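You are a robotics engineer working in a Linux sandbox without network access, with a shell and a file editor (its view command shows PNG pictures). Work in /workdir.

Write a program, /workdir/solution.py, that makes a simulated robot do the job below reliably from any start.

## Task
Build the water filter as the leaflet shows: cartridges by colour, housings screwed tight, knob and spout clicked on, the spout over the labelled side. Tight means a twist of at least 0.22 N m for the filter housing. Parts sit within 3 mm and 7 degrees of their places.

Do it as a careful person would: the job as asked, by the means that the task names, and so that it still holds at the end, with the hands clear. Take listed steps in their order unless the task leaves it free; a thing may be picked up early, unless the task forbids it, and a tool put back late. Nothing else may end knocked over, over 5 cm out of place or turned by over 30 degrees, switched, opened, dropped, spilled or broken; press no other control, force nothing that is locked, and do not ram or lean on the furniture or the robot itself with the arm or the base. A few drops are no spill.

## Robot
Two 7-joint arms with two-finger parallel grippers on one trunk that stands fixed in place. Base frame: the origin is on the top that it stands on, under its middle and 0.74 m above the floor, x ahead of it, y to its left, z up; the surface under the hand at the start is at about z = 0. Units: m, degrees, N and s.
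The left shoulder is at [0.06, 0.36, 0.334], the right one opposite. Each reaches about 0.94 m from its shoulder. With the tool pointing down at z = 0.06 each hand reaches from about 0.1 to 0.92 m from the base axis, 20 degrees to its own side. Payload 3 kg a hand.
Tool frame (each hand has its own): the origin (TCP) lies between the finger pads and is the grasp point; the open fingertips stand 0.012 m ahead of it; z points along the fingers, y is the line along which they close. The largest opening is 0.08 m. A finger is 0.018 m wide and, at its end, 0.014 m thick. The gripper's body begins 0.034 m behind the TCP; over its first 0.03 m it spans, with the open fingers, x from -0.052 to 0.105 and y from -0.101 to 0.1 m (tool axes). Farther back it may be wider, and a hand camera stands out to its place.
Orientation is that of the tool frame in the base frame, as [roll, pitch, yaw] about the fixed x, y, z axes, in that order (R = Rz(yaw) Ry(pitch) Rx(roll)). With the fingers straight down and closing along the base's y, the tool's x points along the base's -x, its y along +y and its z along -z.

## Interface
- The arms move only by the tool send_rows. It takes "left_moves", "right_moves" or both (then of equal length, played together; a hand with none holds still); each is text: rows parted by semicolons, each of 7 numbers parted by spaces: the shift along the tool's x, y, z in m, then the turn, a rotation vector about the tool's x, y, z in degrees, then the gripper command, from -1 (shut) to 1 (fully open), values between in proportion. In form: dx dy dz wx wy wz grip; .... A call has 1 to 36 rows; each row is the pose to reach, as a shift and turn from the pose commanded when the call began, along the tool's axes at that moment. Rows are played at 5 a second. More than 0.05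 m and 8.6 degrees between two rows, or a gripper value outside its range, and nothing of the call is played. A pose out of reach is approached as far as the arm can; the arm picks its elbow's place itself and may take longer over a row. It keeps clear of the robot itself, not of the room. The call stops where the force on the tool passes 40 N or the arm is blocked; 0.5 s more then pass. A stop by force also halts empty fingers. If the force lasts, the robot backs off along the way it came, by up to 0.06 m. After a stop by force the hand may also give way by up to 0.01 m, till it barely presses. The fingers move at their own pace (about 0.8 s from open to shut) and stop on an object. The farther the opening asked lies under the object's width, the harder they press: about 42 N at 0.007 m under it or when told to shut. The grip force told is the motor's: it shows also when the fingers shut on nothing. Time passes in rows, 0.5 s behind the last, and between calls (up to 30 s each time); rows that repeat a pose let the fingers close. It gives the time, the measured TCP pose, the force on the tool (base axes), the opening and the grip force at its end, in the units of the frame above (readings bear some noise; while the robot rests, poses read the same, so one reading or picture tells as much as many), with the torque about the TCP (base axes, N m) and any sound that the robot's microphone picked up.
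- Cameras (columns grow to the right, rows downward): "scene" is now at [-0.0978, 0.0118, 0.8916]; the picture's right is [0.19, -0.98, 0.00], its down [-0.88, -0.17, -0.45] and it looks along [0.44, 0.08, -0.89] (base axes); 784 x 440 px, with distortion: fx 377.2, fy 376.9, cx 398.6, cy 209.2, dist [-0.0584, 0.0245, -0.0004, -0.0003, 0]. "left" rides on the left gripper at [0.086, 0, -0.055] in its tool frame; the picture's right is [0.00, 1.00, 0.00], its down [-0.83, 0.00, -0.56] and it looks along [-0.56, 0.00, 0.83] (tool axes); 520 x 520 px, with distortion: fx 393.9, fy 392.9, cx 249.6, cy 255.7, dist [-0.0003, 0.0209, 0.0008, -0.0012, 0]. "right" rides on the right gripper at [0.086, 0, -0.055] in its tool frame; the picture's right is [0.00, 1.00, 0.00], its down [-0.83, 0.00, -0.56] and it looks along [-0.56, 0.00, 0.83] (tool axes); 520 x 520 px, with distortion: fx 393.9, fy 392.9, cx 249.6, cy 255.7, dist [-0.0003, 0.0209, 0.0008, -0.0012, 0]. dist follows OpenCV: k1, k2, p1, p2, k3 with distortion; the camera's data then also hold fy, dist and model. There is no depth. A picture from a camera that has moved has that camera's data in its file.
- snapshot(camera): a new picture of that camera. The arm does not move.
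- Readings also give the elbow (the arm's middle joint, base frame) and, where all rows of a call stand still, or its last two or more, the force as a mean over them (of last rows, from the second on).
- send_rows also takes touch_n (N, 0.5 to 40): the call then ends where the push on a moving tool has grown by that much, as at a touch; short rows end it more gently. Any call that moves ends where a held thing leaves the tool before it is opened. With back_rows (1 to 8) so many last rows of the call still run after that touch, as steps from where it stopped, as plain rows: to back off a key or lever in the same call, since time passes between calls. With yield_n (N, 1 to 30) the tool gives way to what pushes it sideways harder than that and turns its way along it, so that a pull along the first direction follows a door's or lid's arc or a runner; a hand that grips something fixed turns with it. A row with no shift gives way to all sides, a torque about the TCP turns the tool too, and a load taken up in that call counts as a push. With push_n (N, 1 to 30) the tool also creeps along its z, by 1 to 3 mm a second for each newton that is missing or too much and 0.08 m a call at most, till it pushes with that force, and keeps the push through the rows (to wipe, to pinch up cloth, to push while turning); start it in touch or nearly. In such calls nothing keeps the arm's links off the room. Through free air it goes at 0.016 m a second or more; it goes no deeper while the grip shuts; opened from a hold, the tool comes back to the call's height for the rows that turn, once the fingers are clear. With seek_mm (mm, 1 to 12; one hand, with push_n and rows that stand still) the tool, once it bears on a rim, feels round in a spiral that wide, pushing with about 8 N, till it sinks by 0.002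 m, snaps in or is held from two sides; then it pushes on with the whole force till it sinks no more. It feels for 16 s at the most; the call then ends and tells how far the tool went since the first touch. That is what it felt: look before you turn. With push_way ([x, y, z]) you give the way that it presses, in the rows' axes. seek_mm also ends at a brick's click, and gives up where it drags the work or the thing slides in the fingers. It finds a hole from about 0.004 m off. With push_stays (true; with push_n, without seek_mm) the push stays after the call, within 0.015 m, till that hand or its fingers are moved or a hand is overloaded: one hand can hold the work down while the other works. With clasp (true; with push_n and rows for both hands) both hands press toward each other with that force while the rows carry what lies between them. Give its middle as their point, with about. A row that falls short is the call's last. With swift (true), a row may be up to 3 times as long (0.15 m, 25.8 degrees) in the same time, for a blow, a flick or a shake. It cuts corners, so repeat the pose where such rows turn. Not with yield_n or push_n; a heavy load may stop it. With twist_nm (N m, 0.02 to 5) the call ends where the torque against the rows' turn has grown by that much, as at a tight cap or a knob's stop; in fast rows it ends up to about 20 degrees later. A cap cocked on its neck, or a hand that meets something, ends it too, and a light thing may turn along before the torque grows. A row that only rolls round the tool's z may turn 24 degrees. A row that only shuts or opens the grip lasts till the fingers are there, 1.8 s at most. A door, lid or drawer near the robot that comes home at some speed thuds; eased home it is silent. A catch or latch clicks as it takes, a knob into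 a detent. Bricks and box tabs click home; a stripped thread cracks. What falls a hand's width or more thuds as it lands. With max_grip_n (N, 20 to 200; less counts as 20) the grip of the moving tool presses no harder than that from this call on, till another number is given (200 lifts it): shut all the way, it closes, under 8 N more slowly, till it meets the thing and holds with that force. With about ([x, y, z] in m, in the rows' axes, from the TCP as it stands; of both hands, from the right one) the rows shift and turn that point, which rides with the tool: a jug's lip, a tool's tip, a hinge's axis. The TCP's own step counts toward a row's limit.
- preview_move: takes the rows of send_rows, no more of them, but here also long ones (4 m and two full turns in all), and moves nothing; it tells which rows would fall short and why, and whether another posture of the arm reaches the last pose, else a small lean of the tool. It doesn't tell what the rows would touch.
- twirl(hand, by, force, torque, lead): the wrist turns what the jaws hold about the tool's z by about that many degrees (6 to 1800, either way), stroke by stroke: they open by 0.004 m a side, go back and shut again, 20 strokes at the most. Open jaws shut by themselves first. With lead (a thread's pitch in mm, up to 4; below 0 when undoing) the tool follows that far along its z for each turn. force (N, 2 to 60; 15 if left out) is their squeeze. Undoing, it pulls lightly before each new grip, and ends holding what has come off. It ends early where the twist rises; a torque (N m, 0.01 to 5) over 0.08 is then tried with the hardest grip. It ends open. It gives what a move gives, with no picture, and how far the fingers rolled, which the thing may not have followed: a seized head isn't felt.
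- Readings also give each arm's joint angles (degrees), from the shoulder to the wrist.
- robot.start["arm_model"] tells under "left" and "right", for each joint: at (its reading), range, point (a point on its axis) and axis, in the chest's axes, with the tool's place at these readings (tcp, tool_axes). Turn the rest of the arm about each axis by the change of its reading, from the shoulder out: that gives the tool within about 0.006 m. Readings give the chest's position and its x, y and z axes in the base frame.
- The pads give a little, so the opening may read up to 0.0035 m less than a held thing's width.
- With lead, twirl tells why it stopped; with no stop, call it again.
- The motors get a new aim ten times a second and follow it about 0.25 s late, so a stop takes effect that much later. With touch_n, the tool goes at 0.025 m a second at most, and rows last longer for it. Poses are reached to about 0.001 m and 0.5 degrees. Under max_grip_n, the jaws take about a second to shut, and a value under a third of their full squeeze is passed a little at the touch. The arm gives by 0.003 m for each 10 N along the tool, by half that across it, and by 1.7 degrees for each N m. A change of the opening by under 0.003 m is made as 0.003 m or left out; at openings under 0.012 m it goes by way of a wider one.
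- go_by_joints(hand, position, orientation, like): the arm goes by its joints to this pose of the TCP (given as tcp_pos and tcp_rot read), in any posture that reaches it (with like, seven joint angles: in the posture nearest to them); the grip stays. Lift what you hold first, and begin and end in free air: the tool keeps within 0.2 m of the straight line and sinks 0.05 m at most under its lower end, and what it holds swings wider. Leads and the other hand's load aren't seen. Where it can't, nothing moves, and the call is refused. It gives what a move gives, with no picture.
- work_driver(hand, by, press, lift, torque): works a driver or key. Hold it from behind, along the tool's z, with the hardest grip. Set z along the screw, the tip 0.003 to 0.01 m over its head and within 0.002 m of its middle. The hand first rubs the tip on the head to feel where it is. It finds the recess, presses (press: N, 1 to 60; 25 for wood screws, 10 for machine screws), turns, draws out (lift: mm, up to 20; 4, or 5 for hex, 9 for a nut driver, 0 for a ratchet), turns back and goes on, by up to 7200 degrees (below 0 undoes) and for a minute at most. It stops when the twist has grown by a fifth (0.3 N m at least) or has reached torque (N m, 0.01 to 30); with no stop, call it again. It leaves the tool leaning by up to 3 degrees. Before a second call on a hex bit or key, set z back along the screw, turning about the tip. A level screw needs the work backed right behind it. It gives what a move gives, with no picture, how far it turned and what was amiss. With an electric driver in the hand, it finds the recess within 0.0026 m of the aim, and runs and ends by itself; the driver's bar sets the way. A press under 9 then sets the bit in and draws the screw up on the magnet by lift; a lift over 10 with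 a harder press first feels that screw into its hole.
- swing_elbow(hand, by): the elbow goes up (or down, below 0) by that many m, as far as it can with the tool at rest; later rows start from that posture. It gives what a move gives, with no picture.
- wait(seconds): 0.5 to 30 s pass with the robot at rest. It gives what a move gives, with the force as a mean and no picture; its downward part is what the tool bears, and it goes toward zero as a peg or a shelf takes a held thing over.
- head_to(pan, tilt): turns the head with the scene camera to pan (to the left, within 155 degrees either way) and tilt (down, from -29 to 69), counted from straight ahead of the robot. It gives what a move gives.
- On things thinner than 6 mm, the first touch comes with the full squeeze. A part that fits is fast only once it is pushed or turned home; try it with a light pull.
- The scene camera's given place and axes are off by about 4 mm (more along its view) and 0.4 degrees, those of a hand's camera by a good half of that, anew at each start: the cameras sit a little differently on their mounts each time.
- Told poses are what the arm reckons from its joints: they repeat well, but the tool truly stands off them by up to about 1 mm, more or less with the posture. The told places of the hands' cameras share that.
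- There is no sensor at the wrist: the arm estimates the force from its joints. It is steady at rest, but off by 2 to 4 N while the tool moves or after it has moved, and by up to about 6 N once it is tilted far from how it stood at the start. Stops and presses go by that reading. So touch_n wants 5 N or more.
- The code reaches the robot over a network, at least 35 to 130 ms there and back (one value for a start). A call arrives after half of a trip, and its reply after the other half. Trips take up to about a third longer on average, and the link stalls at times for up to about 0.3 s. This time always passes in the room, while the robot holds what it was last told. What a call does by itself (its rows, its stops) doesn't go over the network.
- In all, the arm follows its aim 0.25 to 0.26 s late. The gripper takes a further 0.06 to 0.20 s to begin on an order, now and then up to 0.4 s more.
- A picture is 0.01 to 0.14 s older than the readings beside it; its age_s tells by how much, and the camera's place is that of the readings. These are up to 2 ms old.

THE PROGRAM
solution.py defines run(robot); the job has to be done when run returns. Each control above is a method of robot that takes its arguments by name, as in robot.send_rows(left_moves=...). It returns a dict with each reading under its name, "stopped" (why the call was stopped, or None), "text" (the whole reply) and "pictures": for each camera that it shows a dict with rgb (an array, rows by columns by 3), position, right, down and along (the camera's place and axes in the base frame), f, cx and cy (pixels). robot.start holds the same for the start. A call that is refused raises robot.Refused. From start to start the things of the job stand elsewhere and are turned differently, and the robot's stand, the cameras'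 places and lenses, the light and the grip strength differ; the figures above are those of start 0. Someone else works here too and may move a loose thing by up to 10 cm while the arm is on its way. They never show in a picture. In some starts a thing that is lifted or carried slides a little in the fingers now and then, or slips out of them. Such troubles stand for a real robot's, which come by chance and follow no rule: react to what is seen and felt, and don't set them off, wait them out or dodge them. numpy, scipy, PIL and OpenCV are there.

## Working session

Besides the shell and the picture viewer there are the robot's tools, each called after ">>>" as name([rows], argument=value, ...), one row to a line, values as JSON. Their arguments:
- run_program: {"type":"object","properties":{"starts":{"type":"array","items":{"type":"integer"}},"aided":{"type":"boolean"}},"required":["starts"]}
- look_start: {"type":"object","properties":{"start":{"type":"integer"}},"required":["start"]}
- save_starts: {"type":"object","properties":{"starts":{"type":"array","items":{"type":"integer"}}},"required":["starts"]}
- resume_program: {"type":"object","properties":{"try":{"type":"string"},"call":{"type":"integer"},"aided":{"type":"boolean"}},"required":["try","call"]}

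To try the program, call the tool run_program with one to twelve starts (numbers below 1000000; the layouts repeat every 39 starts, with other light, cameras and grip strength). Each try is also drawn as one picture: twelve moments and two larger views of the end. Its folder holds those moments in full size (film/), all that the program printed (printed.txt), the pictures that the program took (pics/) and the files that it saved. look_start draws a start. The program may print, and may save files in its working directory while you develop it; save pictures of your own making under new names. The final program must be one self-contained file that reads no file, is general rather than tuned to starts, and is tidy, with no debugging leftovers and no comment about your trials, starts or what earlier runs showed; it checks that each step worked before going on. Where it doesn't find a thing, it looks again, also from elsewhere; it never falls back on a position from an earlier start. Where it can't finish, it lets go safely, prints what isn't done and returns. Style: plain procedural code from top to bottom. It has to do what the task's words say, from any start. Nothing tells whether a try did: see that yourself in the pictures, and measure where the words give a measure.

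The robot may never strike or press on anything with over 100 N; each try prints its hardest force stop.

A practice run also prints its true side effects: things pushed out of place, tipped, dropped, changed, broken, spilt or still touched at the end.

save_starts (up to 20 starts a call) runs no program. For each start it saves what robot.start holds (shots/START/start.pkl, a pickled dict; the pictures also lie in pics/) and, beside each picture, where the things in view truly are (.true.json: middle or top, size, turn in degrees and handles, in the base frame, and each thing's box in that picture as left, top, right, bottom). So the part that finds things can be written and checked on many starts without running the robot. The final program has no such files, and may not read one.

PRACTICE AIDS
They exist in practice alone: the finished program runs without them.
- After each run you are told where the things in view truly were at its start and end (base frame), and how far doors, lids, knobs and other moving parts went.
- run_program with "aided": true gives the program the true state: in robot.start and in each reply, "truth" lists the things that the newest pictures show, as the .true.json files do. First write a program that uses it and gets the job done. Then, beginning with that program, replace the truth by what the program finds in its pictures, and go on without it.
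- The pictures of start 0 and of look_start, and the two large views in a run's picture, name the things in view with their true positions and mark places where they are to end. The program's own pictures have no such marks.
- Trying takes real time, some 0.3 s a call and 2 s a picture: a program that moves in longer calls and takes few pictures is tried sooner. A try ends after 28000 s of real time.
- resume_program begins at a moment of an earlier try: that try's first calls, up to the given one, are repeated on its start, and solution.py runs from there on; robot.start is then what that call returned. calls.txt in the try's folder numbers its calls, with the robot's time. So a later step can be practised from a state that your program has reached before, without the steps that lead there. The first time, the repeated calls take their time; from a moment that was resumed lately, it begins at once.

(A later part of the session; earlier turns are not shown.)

```bash
cd /workdir && ls && ls src dev && wc -l src/*.py && cat dev/mk.sh && cat dev/hooks.py && cat dev/ed.py
```

```text
__pycache__
dev
pics
runs
shots
solution.py
src
src_bak1
start0
view
dev:
D1.pkl
data.py
e1.py
e10.py
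e11.py
e12.py
e13.py
e2.py
e3.py
e4.py
e5.py
e6.py
e7.py
e8.py
e9.py
ed.py
hooks.py
lib0.py
mk.sh
mont.py
o.png
off.py
t1.py
t10.py
t11.py
t12.py
t13.py
t14.py
t15.py
t16.py
t17.py
t2.py
t3.py
t4.py
t5.py
t6.py
t7.py
t8.py
t9.py
truth.py
u1.py
u2.py
u3.py
u4.py
u5.py
u6.py
u7.py
v1.py
v2.py
v3.py
v4.py
v5.py
vis0.py
w1.py
w2.py
x1.py
x2.py
yaws.json

src:
p1.py
p2.py
p3.py
p4.py
p5.py
p6.py
p7.py
p8.py
  219 src/p1.py
  109 src/p2.py
  104 src/p3.py
  192 src/p4.py
  294 src/p5.py
  296 src/p6.py
  105 src/p7.py
  324 src/p8.py
 1643 total
cd /workdir; cat src/p*.py dev/hooks.py $1 > solution.py; python3 -m py_compile solution.py; python3 -m pyflakes solution.py 2>/dev/null | grep -v redefinition


# ================= dev hooks
import pickle, copy, traceback
np.set_printoptions(precision=4, suppress=True, linewidth=220)
LOG = []; DEV = {'calls': 0, 'truth': [], 'pic': 0}
KEY = {'leaflet': 'leaflet', 'base': 'filter base', 'board': 'board', 'ring': 'sealing ring', 'housing': 'housing', 'knob': 'knob', 'spout': 'spout', 'beige cartridge': 'sediment', 'black cartridge': 'carbon', 'blue cartridge': 'mineral'}
def log(*a):
    open('log.txt', 'a').write('%d t%.0f ' % (DEV['calls'], state['reply']['time']) + ' '.join(str(x) for x in a) + '\n')
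def mm(v): return '[' + ' '.join('%.1f' % (1000 * x) for x in v) + ']'
def true_of(name, pose):
    kind = kind_of(name); c = (pose @ shift(z=SIZE.get(kind, (0, 0))[1] / 2))[:3, 3]
    if kind == 'spout': c = (pose @ shift(0.033, 0, 0.0825))[:3, 3]
    t = min([t for t in DEV['truth'] if KEY.get(name, KEY.get(kind)) in t['name']], key=lambda t: np.linalg.norm(c - t['centre']), default=None)
    return c, t
def err(name, pose):
    c, t = true_of(name, pose)
    if t is None: return '?'
    yaw = np.degrees(np.arctan2(pose[1, 0], pose[0, 0])) if tilt_of(pose) < 45 else np.degrees(np.arctan2(pose[1, 2], pose[0, 2]))
    return 'err' + mm(c - t['centre']) + ' yaw %.1f/%s tilt %.1f/%s' % (yaw, t['yaw'], tilt_of(pose), t['tilt'])
class Spy:
    def __init__(s, robot): s.r = robot; s.start = robot.start; s.Refused = robot.Refused
    def __getattr__(s, control):
        def go(**a):
            DEV['calls'] += 1
            r = getattr(s.r, control)(**a)
            if control == 'snapshot':
                DEV['truth'] = r.get('truth') or []
                p = dict(r['pictures'][a['camera']]); p['png'] = cv2.imencode('.png', p.pop('rgb'))[1]
                pickle.dump(dict(p, truth=r.get('truth'), reply={k: v for k, v in state['reply'].items() if k not in ('pictures', 'truth')}, cam=a['camera'], things=things,
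                                 state={k: v for k, v in state.items() if k not in ('robot', 'reply')}), open('c%04d.pkl' % DEV['calls'], 'wb'))
            else:
                extra = [l[:200] for l in r['text'].split('\n') if l and not l.startswith(('time', 'left_', 'right_', 'chest', 'head pan', 'left joint', 'right joint', 'stops so'))]
                if extra: log('   >>', control, extra)
            return r
        return go
def feel(h):
    r = state['reply']; return 'z %.4f F %s M %s gap %s %s' % (r[h + '_tcp_pos'][2], r[h + '_ft_force'], r[h + '_moment'], r[h + '_finger_gap'], r[h + '_grip_force'])
def note(what, *a):
    if what == 'find': log(what, a[0], '%.2f' % a[1])
    elif what == 'fit': log(what, a[0], *['| %.2f %s' % (f[2], err(a[0], f[0])) for f in a[1]])
    elif what == 'hold': log(what, a[0], '%.2f %.2f' % (a[3][0][2], a[3][1][2]), err(a[0], a[1]), 'change', (as_motion(inverse(tool_pose(state['load']['hand'])) @ a[1] @ inverse(state['load']['hold'])) * [1e3, 1e3, 1e3, 1, 1, 1]).round(1))
    elif what == 'seat': log(what, a[0], '%.2f' % a[2], err(a[0], a[1]))
    elif what == 'peek':
        if 'truth' in state['robot'].start:
            state['robot'].snapshot(camera=a[0]); t = true_of(a[1], things[a[1]]['pose'])[1]; log(what, t and (t['centre'], t['tilt']), tool_pose(a[0])[:3, 3], feel(a[0]), joints(a[0]).round())
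    elif what == 'down': log(what, mm(tool_pose(a[0])[:3, 3] - a[1][:3, 3]), feel(a[0]))
    elif what in ('grip', 'touch', 'seek', 'push'): log(what, a[0], a[1] if isinstance(a[1], str) else '%.1f' % (1000 * a[1]), feel(a[0]))
    elif what == 'twist': log(what, '%.0f' % a[2], 'sum %.0f' % things[a[1]]['turned'], str(a[3])[:12], feel(a[0]), joints(a[0]).round())
    elif what in ('over', 'fitted'):
        if 'truth' in state['robot'].start:
            state['robot'].snapshot(camera=a[0]); c, t = true_of(a[1], things[a[1]]['pose']); b = true_of('base', things['base']['pose'])[1]
            if t and b:
                B = shift(*b['centre'][:2]) @ things['base']['pose'] @ inverse(things['base']['pose']) @ turn(Z, np.degrees(np.arctan2(things['base']['pose'][1, 0], things['base']['pose'][0, 0])))
                log(what, a[1], 'true offset', mm(np.array(t['centre']) - true_of(a[1], B @ a[2])[0]), 'tilt', t['tilt'], 'yaw', t['yaw'])
    else: log(what, *a)
_go_to = go_to
def go_to(site):
    log('SITE', site['hand'], site['name'], 'cost %.2f' % site['cost'], 'lean %d' % np.degrees(np.arctan2(site['hold'][0, 2], -site['hold'][2, 2])), site['pose'][:3, 3], site['above'].round(), site['back'], site['ahead']); _go_to(site)
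_print = print
def print(*a): log('PRINT', *a); _print(*a)
_run = run
def run(robot):
    try: _run(Spy(robot))
    except Exception: print(traceback.format_exc()[-600:])
    _print('calls', DEV['calls'], 'time', state['reply']['time'], 'cpu', round(time.process_time()))
def sub(f,a,b,n=1):
    f='/workdir/src/'+f+'.py'; s=open(f).read(); assert s.count(a)>=1,(f,a); open(f,'w').write(s.replace(a,b) if n==0 else s.replace(a,b,n))
def cut(f,a,b,new):
    f='/workdir/src/'+f+'.py'; s=open(f).read(); i=s.index(a); j=s.index(b,i) if b else len(s); open(f,'w').write(s[:i]+new+s[j:])
```

```bash
cd /workdir && cat src/p1.py src/p2.py src/p3.py
```

```text
"""Build the water filter in the leaflet's order: rings, cartridges, housings, knob, spout.

Things are found by their colours in overhead pictures and measured by fitting their outlines to
close pictures. Every move is checked against a model of the table, the things and the robot.
Poses are 4 x 4 matrices in the base frame; lengths are in metres and angles in degrees.
"""
import itertools
import time

import cv2
import numpy as np
from scipy.sparse.csgraph import dijkstra
from scipy.spatial.transform import Rotation

state = {}
things = {}


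class Trouble(Exception):
    """A step did not go as planned."""


# ---------------------------------------------------------------------------------- geometry

X, Y, Z = 0, 1, 2
inverse = np.linalg.inv


def length(vectors):
    return np.sqrt(np.einsum('...i,...i', vectors, vectors))


def ramp(value, low, high):
    return np.clip((value - low) / (high - low), 0, 1)


def shift(x=0.0, y=0.0, z=0.0):
    offset = np.stack(np.broadcast_arrays(x, y, z), -1)
    pose = np.zeros(offset.shape[:-1] + (4, 4)) + np.eye(4)
    pose[..., :3, 3] = offset
    return pose


def turn(axis, degrees):
    angle = np.radians(degrees)
    i, j = (axis + 1) % 3, (axis + 2) % 3
    pose = np.zeros(np.shape(angle) + (4, 4)) + np.eye(4)
    pose[..., i, i] = pose[..., j, j] = np.cos(angle)
    pose[..., j, i] = np.sin(angle)
    pose[..., i, j] = -np.sin(angle)
    return pose


def as_pose(motion):
    """The pose of six numbers: a shift and a rotation vector."""
    pose = shift(*motion[:3])
    pose[:3, :3] = Rotation.from_rotvec(np.radians(motion[3:])).as_matrix()
    return pose


def as_motion(pose):
    return np.r_[pose[:3, 3], np.degrees(Rotation.from_matrix(pose[:3, :3]).as_rotvec())]


def roll_pitch_yaw(pose):
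    yaw = np.arctan2(pose[Y, X], pose[X, X])
    rest = turn(Z, -np.degrees(yaw)) @ pose
    return np.degrees([np.arctan2(-rest[Y, Z], rest[Y, Y]), np.arctan2(-rest[Z, X], rest[X, X]), yaw]).tolist()


def apply(pose, points):
    return points @ np.swapaxes(pose[..., :3, :3], -1, -2) + pose[..., None, :3, 3]


def tilt_of(pose):
    return np.degrees(np.arccos(np.clip(pose[Z, Z], -1, 1)))


def grid(xs, ys, zs):
    return np.stack(np.meshgrid(xs, ys, zs, indexing='ij'), -1).reshape(-1, 3).astype(float)


def circles(*rims, x=0.0, y=0.0, count=40):
    """Points on level circles, each given as (radius, height)."""
    angle = np.linspace(0, 2 * np.pi, count, endpoint=False)
    return np.vstack([np.c_[x + r * np.cos(angle), y + r * np.sin(angle), z + 0 * angle]
                      for r, z in rims])


def block(xs, ys, zs, frame=np.eye(4)):
    """A solid is (pose, half sizes, radius): a block has no radius, a rod no half width."""
    low, high = np.sort([xs, ys, zs], 1).T
    return frame @ shift(*(low + high) / 2), (high - low) / 2, 0.0


def rod(radius, zs, x=0.0, y=0.0, frame=np.eye(4)):
    return frame @ shift(x, y, np.mean(zs)), np.array([0, 0, np.ptp(zs) / 2]), radius


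def placed(pose, solids):
    return [(pose @ frame, half, radius) for frame, half, radius in solids]


def skin(solids, gap=0.013):
    """Points on the surfaces of solids."""
    found = []
    for frame, half, radius in solids:
        xs, ys, zs = (np.linspace(-h, h, int(2 * h / gap) + 2) for h in half)
        if radius:
            points = circles(*[(radius, z) for z in zs], count=int(6.3 * radius / gap) + 4)
        else:
            points = grid(xs, ys, zs)
            points = points[np.isclose(abs(points), half).any(1)]
        found.append(apply(frame, points))
    return np.vstack(found)


def distance(points, solids, most=0.12):
    """How far each point is from the nearest solid, up to a limit; below zero inside."""
    flat = points.reshape(-1, 3)
    least = np.full(len(flat), most)
    low, high = flat.min(0) - most, flat.max(0) + most
    frames, halves, radii = map(np.array, zip(*solids))
    extent = np.einsum('nij,nj->ni', abs(frames[:, :3, :3]), halves) + radii[:, None]
    near = ((frames[:, :3, 3] + extent > low) & (frames[:, :3, 3] - extent < high)).all(1)
    for frame, half, radius in zip(frames[near], halves[near], radii[near]):
        x, y, z = abs(frame[:3, :3].T @ (flat - frame[:3, 3]).T) - half[:, None]
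        side = np.sqrt(np.maximum(x, 0) ** 2 + np.maximum(y, 0) ** 2) + np.minimum(np.maximum(x, y), 0) - radius
        gap = np.sqrt(np.maximum(side, 0) ** 2 + np.maximum(z, 0) ** 2) + np.minimum(np.maximum(side, z), 0)
        least = np.minimum(least, gap)
    return least.reshape(points.shape[:-1])


def first_hit(origin, directions, solids, grow):
    """How far rays of unit length run before they enter one of the grown solids."""
    nearest = np.full(len(directions), np.inf)
    for frame, half, radius in solids:
        start = (origin - frame[:3, 3]) @ frame[:3, :3]
        way = frame[:3, :3].T @ directions.T + 1e-12
        size = half + grow + [radius, radius, 0]
        middle, reach = -start[:, None] / way, abs(size[:, None] / way)
        enter, leave = (middle - reach).max(0), (middle + reach).min(0)
        if radius:
            square = way[X] ** 2 + way[Y] ** 2
            middle = -(start[:2] @ way[:2]) / square
            inside = middle ** 2 + (size[X] ** 2 - start[:2] @ start[:2]) / square
            reach = np.sqrt(inside.clip(0))
            enter, leave = np.maximum(enter, middle - reach), np.minimum(leave, middle + reach)
        nearest = np.where((enter < leave) & (enter > 0), np.minimum(nearest, enter), nearest)
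    return nearest


# ---------------------------------------------------------------------------------- the parts
# A part's frame has its origin in the middle of its underside as it is fitted, z up.

NECKS = (-0.135, -0.05, 0.035)
SOCKET, STEM = 0.105, 0.152
COLOURS = ('beige', 'black', 'blue')
RINGS_ON_BOARD = (-0.110, -0.023, 0.064)
HOLDERS = {'board': shift(0.124, 0.010, 0.0125), 'base': shift(SOCKET, 0, 0.0425)}
SPOUT_LEAN = 3
ARCH = shift(0.035, 0, 0.125)
LEAFLET_FRONT = shift(-0.096, 0, 0.002) @ turn(Y, 28)
SIZE = {'ring': (0.0285, 0.005), 'cartridge': (0.0185, 0.112), 'housing': (0.0285, 0.13),
        'knob': (0.014, 0.02)}
MIDDLE = {'spout': 0.08, **{kind: height / 2 for kind, (_, height) in SIZE.items()}}

SOLIDS = {
    'base': [block((-0.178, 0.178), (-0.043, 0.043), (0, 0.035)),
             *[rod(0.023, (0.036, 0.053), x) for x in NECKS],
             *[rod(0.006, (0.036, 0.063), x) for x in NECKS],
             rod(0.0105, (0.036, 0.058), SOCKET), rod(0.011, (0.036, 0.044), STEM),
             rod(0.003, (0.044, 0.055), STEM)],
    'board': [block((-0.15, 0.15), (-0.04, 0.04), (0, 0.011)),
              block((-0.142, 0.096), (-0.014, 0.014), (0.011, 0.019)),
              rod(0.0095, (0.012, 0.032), 0.124, 0.010)],
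    'leaflet': [block((0, 0.1), (-0.21, 0.21), (0, 0.297), LEAFLET_FRONT)],
    'ring': [rod(0.0275, (0.0005, 0.0045))],
    'cartridge': [rod(0.018, (0, 0.112)), rod(0.0185, (0.107, 0.112))],
    'housing': [rod(0.0285, (0, 0.02)), rod(0.0265, (0.02, 0.113)), rod(0.028, (0.113, 0.126)),
                rod(0.024, (0.126, 0.13))],
    'knob': [rod(0.0135, (0, 0.016)), rod(0.01, (0.016, 0.02))],
    'spout': [rod(0.005, (0, 0.125)), rod(0.009, (0.02, 0.043)), rod(0.005, (0.11, 0.125), 0.07),
              *[rod(0.005, (-0.007, 0.007), -0.0345, 0, ARCH @ turn(Y, a))
                for a in np.arange(11.25, 180, 22.5)]],
}


def rounded_rectangle(half_x, half_y, radius, z):
    return np.vstack([circles((radius, z), x=x * (half_x - radius), y=y * (half_y - radius), count=12)
                      for x in (-1, 1) for y in (-1, 1)])


# Each set of points stands for the outline of its convex hull.
OUTLINES = {
    'base': [np.vstack([rounded_rectangle(0.18, 0.045, 0.004, z) for z in (0.004, 0.032)]
                       + [rounded_rectangle(0.1777, 0.0426, 0.002, z) for z in (0, 0.036)]),
             *[circles((0.023, 0.036), (0.023, 0.051), (0.022, 0.052), x=x) for x in NECKS],
             *[grid([x - 0.016, x + 0.016], [-0.04, -0.032], [0.0362]) for x in NECKS[1:]],
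             circles((0.0106, 0.036), (0.0106, 0.0578), x=SOCKET),
             circles((0.011, 0.036), (0.011, 0.044), x=STEM),
             circles((0.003, 0.044), (0.003, 0.054), (0.002, 0.055), x=STEM)],
    'board': [grid([-0.15, 0.15], [-0.04, 0.04], [0, 0.012])],
    'ring': [circles((0.027, 0), (0.0282, 0.0011), (0.0282, 0.0039), (0.027, 0.005))],
    'cartridge': [circles((0.017, 0), (0.0184, 0.0015), (0.0184, 0.007)),
                  circles((0.0184, 0.105), (0.0184, 0.1105), (0.017, 0.112)),
                  circles((0.0178, 0.007), (0.0178, 0.105)),
                  *[circles((radius, z)) for radius in (0.0079, 0.017) for z in (0, 0.112)]],
    'housing': [circles((0.0283, 0), (0.0283, 0.02)), circles((0.0266, 0.02), (0.0266, 0.1122)),
                circles((0.0277, 0.1122), (0.0277, 0.1257), (0.0238, 0.13)), circles((0.0238, 0.13))],
    'knob': [circles((0.0137, 0), (0.0137, 0.016), (0.0109, 0.02)), circles((0.0109, 0.02))],
    'leaflet': [apply(LEAFLET_FRONT, grid(0, [-0.21, 0.21], [0, 0.297]))],
    'spout': [circles((0.009, 0.02), (0.009, 0.043)), circles((0.009, 0.043)),
              circles((0.005, 0.045), (0.005, 0.125)), circles((0.005, 0.11), (0.005, 0.125), x=0.07),
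              *[apply(ARCH @ turn(Y, np.array([a, a + 22.5])),
                      circles((0.005, 0), x=-0.035, count=16)).reshape(-1, 3)
                for a in np.arange(0, 180, 22.5)]],
}


# ---------------------------------------------------------------------------------- the robot's shape

HANDS = ('left', 'right')
OTHER = {'left': 'right', 'right': 'left'}
MIRROR = {'left': -1, 'right': 1}
UPPER_ARM, FOREARM, HAND = np.array([[0.0825, 0, 0.316], [-0.0825, 0, 0.384], [-0.088, 0, 0.207]])
JOINT_AXES = (Z, Y, Z, Y, Z, Y, Z)
JOINT_OFFSETS = {3: UPPER_ARM, 4: FOREARM, 6: HAND}
LOWEST = np.array([-164, -99, -164, 35, -164, -33, -209])
HIGHEST = np.array([164, 99, 164, 174, 164, 179, 119])
PARKED = np.array([25., -22, -45, 90, 0, 100, -30])
OVERHEAD = np.array([0., -19, 0, 117, 0, 117, 0])
ASIDE = np.array([[23., 7, 0, 91, 18, 122, 27], [-20, -5, 0, 105, -15, 122, 60]])
FINGERTIP = 0.013
STAND = [rod(0.025, (0, 0.8), frame=turn(Y, -6.8)), rod(0.05, (0, 0.1)),
         *[block((-0.1, 0.12), (y - 0.1, y + 0.1), (0, 0.03)) for y in (-0.36, 0.36)]]

# Balls that cover the right arm, whose mirror image the left one is: link, centre in the link's frame, radius.
BALLS = np.array([
    [0, 0, 0, -0.27, 0.085], [0, -0.08, 0, -0.28, 0.08], [1, 0, 0, -0.17, 0.06],
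    [1, 0, -0.03, -0.09, 0.06], [1, 0, -0.07, 0, 0.062], [1, 0, 0, 0, 0.06], [2, 0, 0.07, 0, 0.062],
    [2, 0, 0.035, 0.08, 0.06], [2, 0, 0, 0.16, 0.058], [3, 0, 0, 0.23, 0.058],
    [3, 0.045, 0.03, 0.28, 0.058], [3, 0.0825, 0.055, 0.316, 0.056], [4, 0, -0.055, 0, 0.056],
    [4, -0.045, -0.03, 0.04, 0.058], [4, -0.0825, 0, 0.1, 0.058], [5, 0, 0, -0.22, 0.058],
    [5, 0, 0.04, -0.17, 0.045], [5, 0, 0.07, -0.115, 0.04], [5, 0, 0.08, -0.06, 0.04],
    [5, 0, 0.075, 0, 0.055], [6, 0, 0, 0, 0.055], [6, -0.088, 0, -0.035, 0.05],
    [6, -0.088, 0, 0.02, 0.05], [7, 0, 0, -0.13, 0.047], [7, 0, 0.075, -0.11, 0.03],
    [7, 0, -0.075, -0.11, 0.03], [7, 0, 0.077, -0.06, 0.032], [7, 0, -0.077, -0.06, 0.032],
    [7, 0, 0.035, -0.065, 0.034], [7, 0, -0.035, -0.065, 0.034], [7, -0.03, 0, -0.06, 0.028],
    [7, 0.093, 0, -0.065, 0.028], [7, 0.05, 0, -0.08, 0.018], [7, 0, 0.048, -0.012, 0.026],
    [7, 0, -0.048, -0.012, 0.026], [7, 0, 0, -0.01, 0.026]])
BALL_LINK, BALL_RADIUS = BALLS[:, 0].astype(int), BALLS[:, 4]

GRIPPER_BODY = [block((-0.022, 0.022), (-0.102, 0.102), (-0.034, -0.115)),
                block((-0.052, -0.022), (-0.018, 0.018), (-0.04, -0.08)),
                block((0.07, 0.113), (-0.016, 0.016), (-0.042, -0.088)),
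                block((0.022, 0.07), (-0.012, 0.012), (-0.06, -0.095))]


def fingers(opening):
    finger = [block((-0.009, 0.009), (0, 0.015), (-0.009, FINGERTIP)),
              block((-0.0105, 0.0105), (-0.012, 0), (-0.03, 0), shift(0, 0.015, -0.008) @ turn(X, 27))]
    return placed(shift(y=opening / 2), finger) + placed(turn(Z, 180) @ shift(y=opening / 2), finger)


def links(hand, posture):
    """The frames of an arm's eight links; the last is the tool's."""
    frames = [shift(0.06, -0.36 * MIRROR[hand], 0.334) + np.zeros(np.shape(posture)[:-1] + (4, 4))]
    for joint, axis in enumerate(JOINT_AXES):
        step = turn(axis, posture[..., joint] * (MIRROR[hand] if axis == Z else 1))
        step[..., :3, 3] = JOINT_OFFSETS.get(joint, 0)
        frames.append(frames[-1] @ step)
    return np.stack(frames, -3)


def tool_at(hand, posture):
    return links(hand, posture)[..., -1, :, :]


def arm_balls(hand, posture):
    frames = links(hand, posture)[..., BALL_LINK, :3, :]
    return np.einsum('...nij,nj->...ni', frames[..., :3], BALLS[:, 1:4] * [1, MIRROR[hand], 1]) + frames[..., 3]


def postures(hand, tool):
    """The postures that reach a tool pose, for the last joint in steps of four degrees."""
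    mirror = MIRROR[hand]
    last = np.arange(LOWEST[6] + 3, HIGHEST[6], 4.0)
    wrist = tool @ turn(Z, -mirror * last) @ shift(*-HAND)
    reach = wrist[:, :3, 3] - [0.06, -0.36 * mirror, 0.334]
    upper, fore = length(UPPER_ARM), length(FOREARM)
    cosine = (length(reach) ** 2 - upper ** 2 - fore ** 2) / (2 * upper * fore)
    elbow = np.degrees(np.arccos(cosine.clip(-1, 1)) + np.arctan2(UPPER_ARM[X], UPPER_ARM[Z])
                       - np.arctan2(FOREARM[X], FOREARM[Z]))
    in_forearm = turn(Y, -elbow)[:, :3, :3] @ UPPER_ARM + FOREARM
    in_wrist = np.einsum('nji,nj->ni', wrist[:, :3, :3], reach)
    sine = -in_wrist[:, Y] / in_forearm[:, X]
    possible = (abs(cosine) < 1) & (abs(sine) < 1)
    angle = np.degrees(np.arcsin(sine.clip(-1, 1)))
    found = []
    for roll, flip in itertools.product((angle, 180 - angle), (1, -1)):
        bend = np.degrees(np.arctan2(in_forearm[:, X] * np.cos(np.radians(roll)), in_forearm[:, Z])
                          - np.arctan2(in_wrist[:, X], in_wrist[:, Z]))
        arm = wrist @ turn(Y, -bend) @ turn(Z, -roll) @ turn(Y, -elbow)
        shoulder = np.degrees([mirror * np.arctan2(flip * arm[:, Y, Z], flip * arm[:, X, Z]),
                               flip * np.arccos(arm[:, Z, Z].clip(-1, 1)),
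                               mirror * np.arctan2(flip * arm[:, Z, Y], -flip * arm[:, Z, X])])
        posture = (np.c_[shoulder.T, elbow, mirror * roll, bend, last] - LOWEST) % 360 + LOWEST
        found.append(posture[possible & (posture < HIGHEST).all(1)])
    return np.vstack(found)


def follow(hand, posture, goal):
    """Where the least joint motion leads on a short way to the goal, and whether it arrives."""
    signs = np.array([MIRROR[hand] if axis == Z else 1 for axis in JOINT_AXES])
    for _ in range(3):
        frames = links(hand, posture)[..., :3, :]
        tool = frames[..., -1, :, :]
        twist = sum(np.cross(tool[..., i], goal[..., :3, i]) for i in range(3)) / 2
        error = np.concatenate([goal[..., :3, 3] - tool[..., 3], 0.3 * twist], -1)
        axes = np.stack([frames[..., i + 1, :, axis] for i, axis in enumerate(JOINT_AXES)], -2)
        axes = axes * signs[:, None]
        levers = tool[..., None, :, 3] - frames[..., 1:, :, 3]
        effect = np.concatenate([np.cross(axes, levers), 0.3 * axes], -1)
        normal = np.swapaxes(effect, -1, -2) @ effect + 1e-5 * np.eye(6)
        posture = posture + np.degrees(effect @ np.linalg.solve(normal, error[..., None]))[..., 0]
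    return posture, length(error) < 0.002


# ---------------------------------------------------------------------------------- moving the hands

def call(control, **arguments):
    state['reply'] = getattr(state['robot'], control)(**arguments)
    return state['reply']


def reading(hand, name):
    return np.array(state['reply'][f'{hand}_{name}'], float)


def joints(hand):
    return reading(hand, 'joint angles')


def tool_pose(hand):
    pose = shift(*reading(hand, 'tcp_pos'))
    pose[:3, :3] = Rotation.from_euler('xyz', reading(hand, 'tcp_rot'), degrees=True).as_matrix()
    return pose


def heard(*sounds):
    lines = [line for line in state['reply']['text'].splitlines() if line.startswith('heard')]
    return any(sound in line for sound in sounds for line in lines)


def lose(name):
    """Forget where a thing is; a part may from now on lie in any way."""
    if things.pop(name)['kind'] in MIDDLE:
        state['lost'].add(name)


def check_load(hand):
    """Notice a thing that has left the fingers, and keep the place of one that has not."""
    load = state['load']
    if load and load['hand'] == hand:
        if ('left the tool' in (state['reply']['stopped'] or '')
                or reading(hand, 'finger_gap') < min(load['gap'] - 0.002, 0.6 * load['gap'])):
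            state['load'] = None
            lose(load['name'])
            raise Trouble(f'the {load["name"]} left the fingers')
        things[load['name']]['pose'] = tool_pose(hand) @ load['hold']


def play(hand, motions, **options):
    """Play rows, each a motion from the present pose; tell why they were stopped, if so."""
    rows = ';'.join(' '.join(f'{n:.5f}' for n in (*motion, state['grip'][hand])) for motion in motions)
    stopped = call('send_rows', **{f'{hand}_moves': rows}, **options)['stopped']
    check_load(hand)
    return stopped


def set_fingers(hand, opening, **options):
    state['grip'][hand] = opening / 0.04 - 1
    play(hand, [np.zeros(6)], **options)


def slide(hand, goal, speed=0.16, **options):
    """Move the tool in a straight line; tell why it was stopped, if so."""
    motion = as_motion(inverse(tool_pose(hand)) @ goal)
    count = int(max(length(motion[:3]) * 5 / speed, length(motion[3:]) / 6)) + 1
    parts = np.arange(1, min(count, 36) + 1) / count
    stopped = play(hand, [motion * part for part in parts], **options)
    return slide(hand, goal, speed, **options) if count > 36 and not stopped else stopped


def reach(hand, goal, speed=0.16, within=0.002, tip=np.zeros(3)):
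    """Move through free air, and correct until the tip, given in the tool's frame, is in place."""
    for _ in range(3):
        if slide(hand, goal, speed):
            raise Trouble('the hand met something on its way')
        miss = length(apply(tool_pose(hand), tip[None]) - apply(goal, tip[None]))[0]
        if miss < within:
            return
    if miss > 0.003:
        raise Trouble('the hand fell short of its goal')


def lower_to_touch(hand, goal, force=7, speed=0.02):
    """Move toward the goal until something is felt; tell how far above the goal that was."""
    slide(hand, goal, speed, touch_n=force)
    return tool_pose(hand)[Z, 3] - goal[Z, 3]


def swing(hand, posture):
    """Go straight in joint space, in legs on which the tool keeps near a straight line."""
    start = joints(hand)
    path = tool_at(hand, np.linspace(start, posture, 9))[:, :3, 3]
    stray = length(path - np.linspace(path[0], path[-1], 9)).max()
    if stray < 0.16 and path[:, Z].min() > min(path[0, Z], path[-1, Z]) - 0.035:
        try:
            reply = call('go_by_joints', hand=hand, position=path[-1].tolist(),
                         orientation=roll_pitch_yaw(tool_at(hand, posture)), like=posture.tolist())
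            check_load(hand)
            if reply['stopped'] or length(tool_pose(hand)[:3, 3] - path[-1]) > 0.01:
                raise Trouble('the arm was stopped on its way')
            return
        except state['robot'].Refused:
            if abs(posture - start).max() < 4:
                raise
    swing(hand, (start + posture) / 2)
    swing(hand, posture)
```

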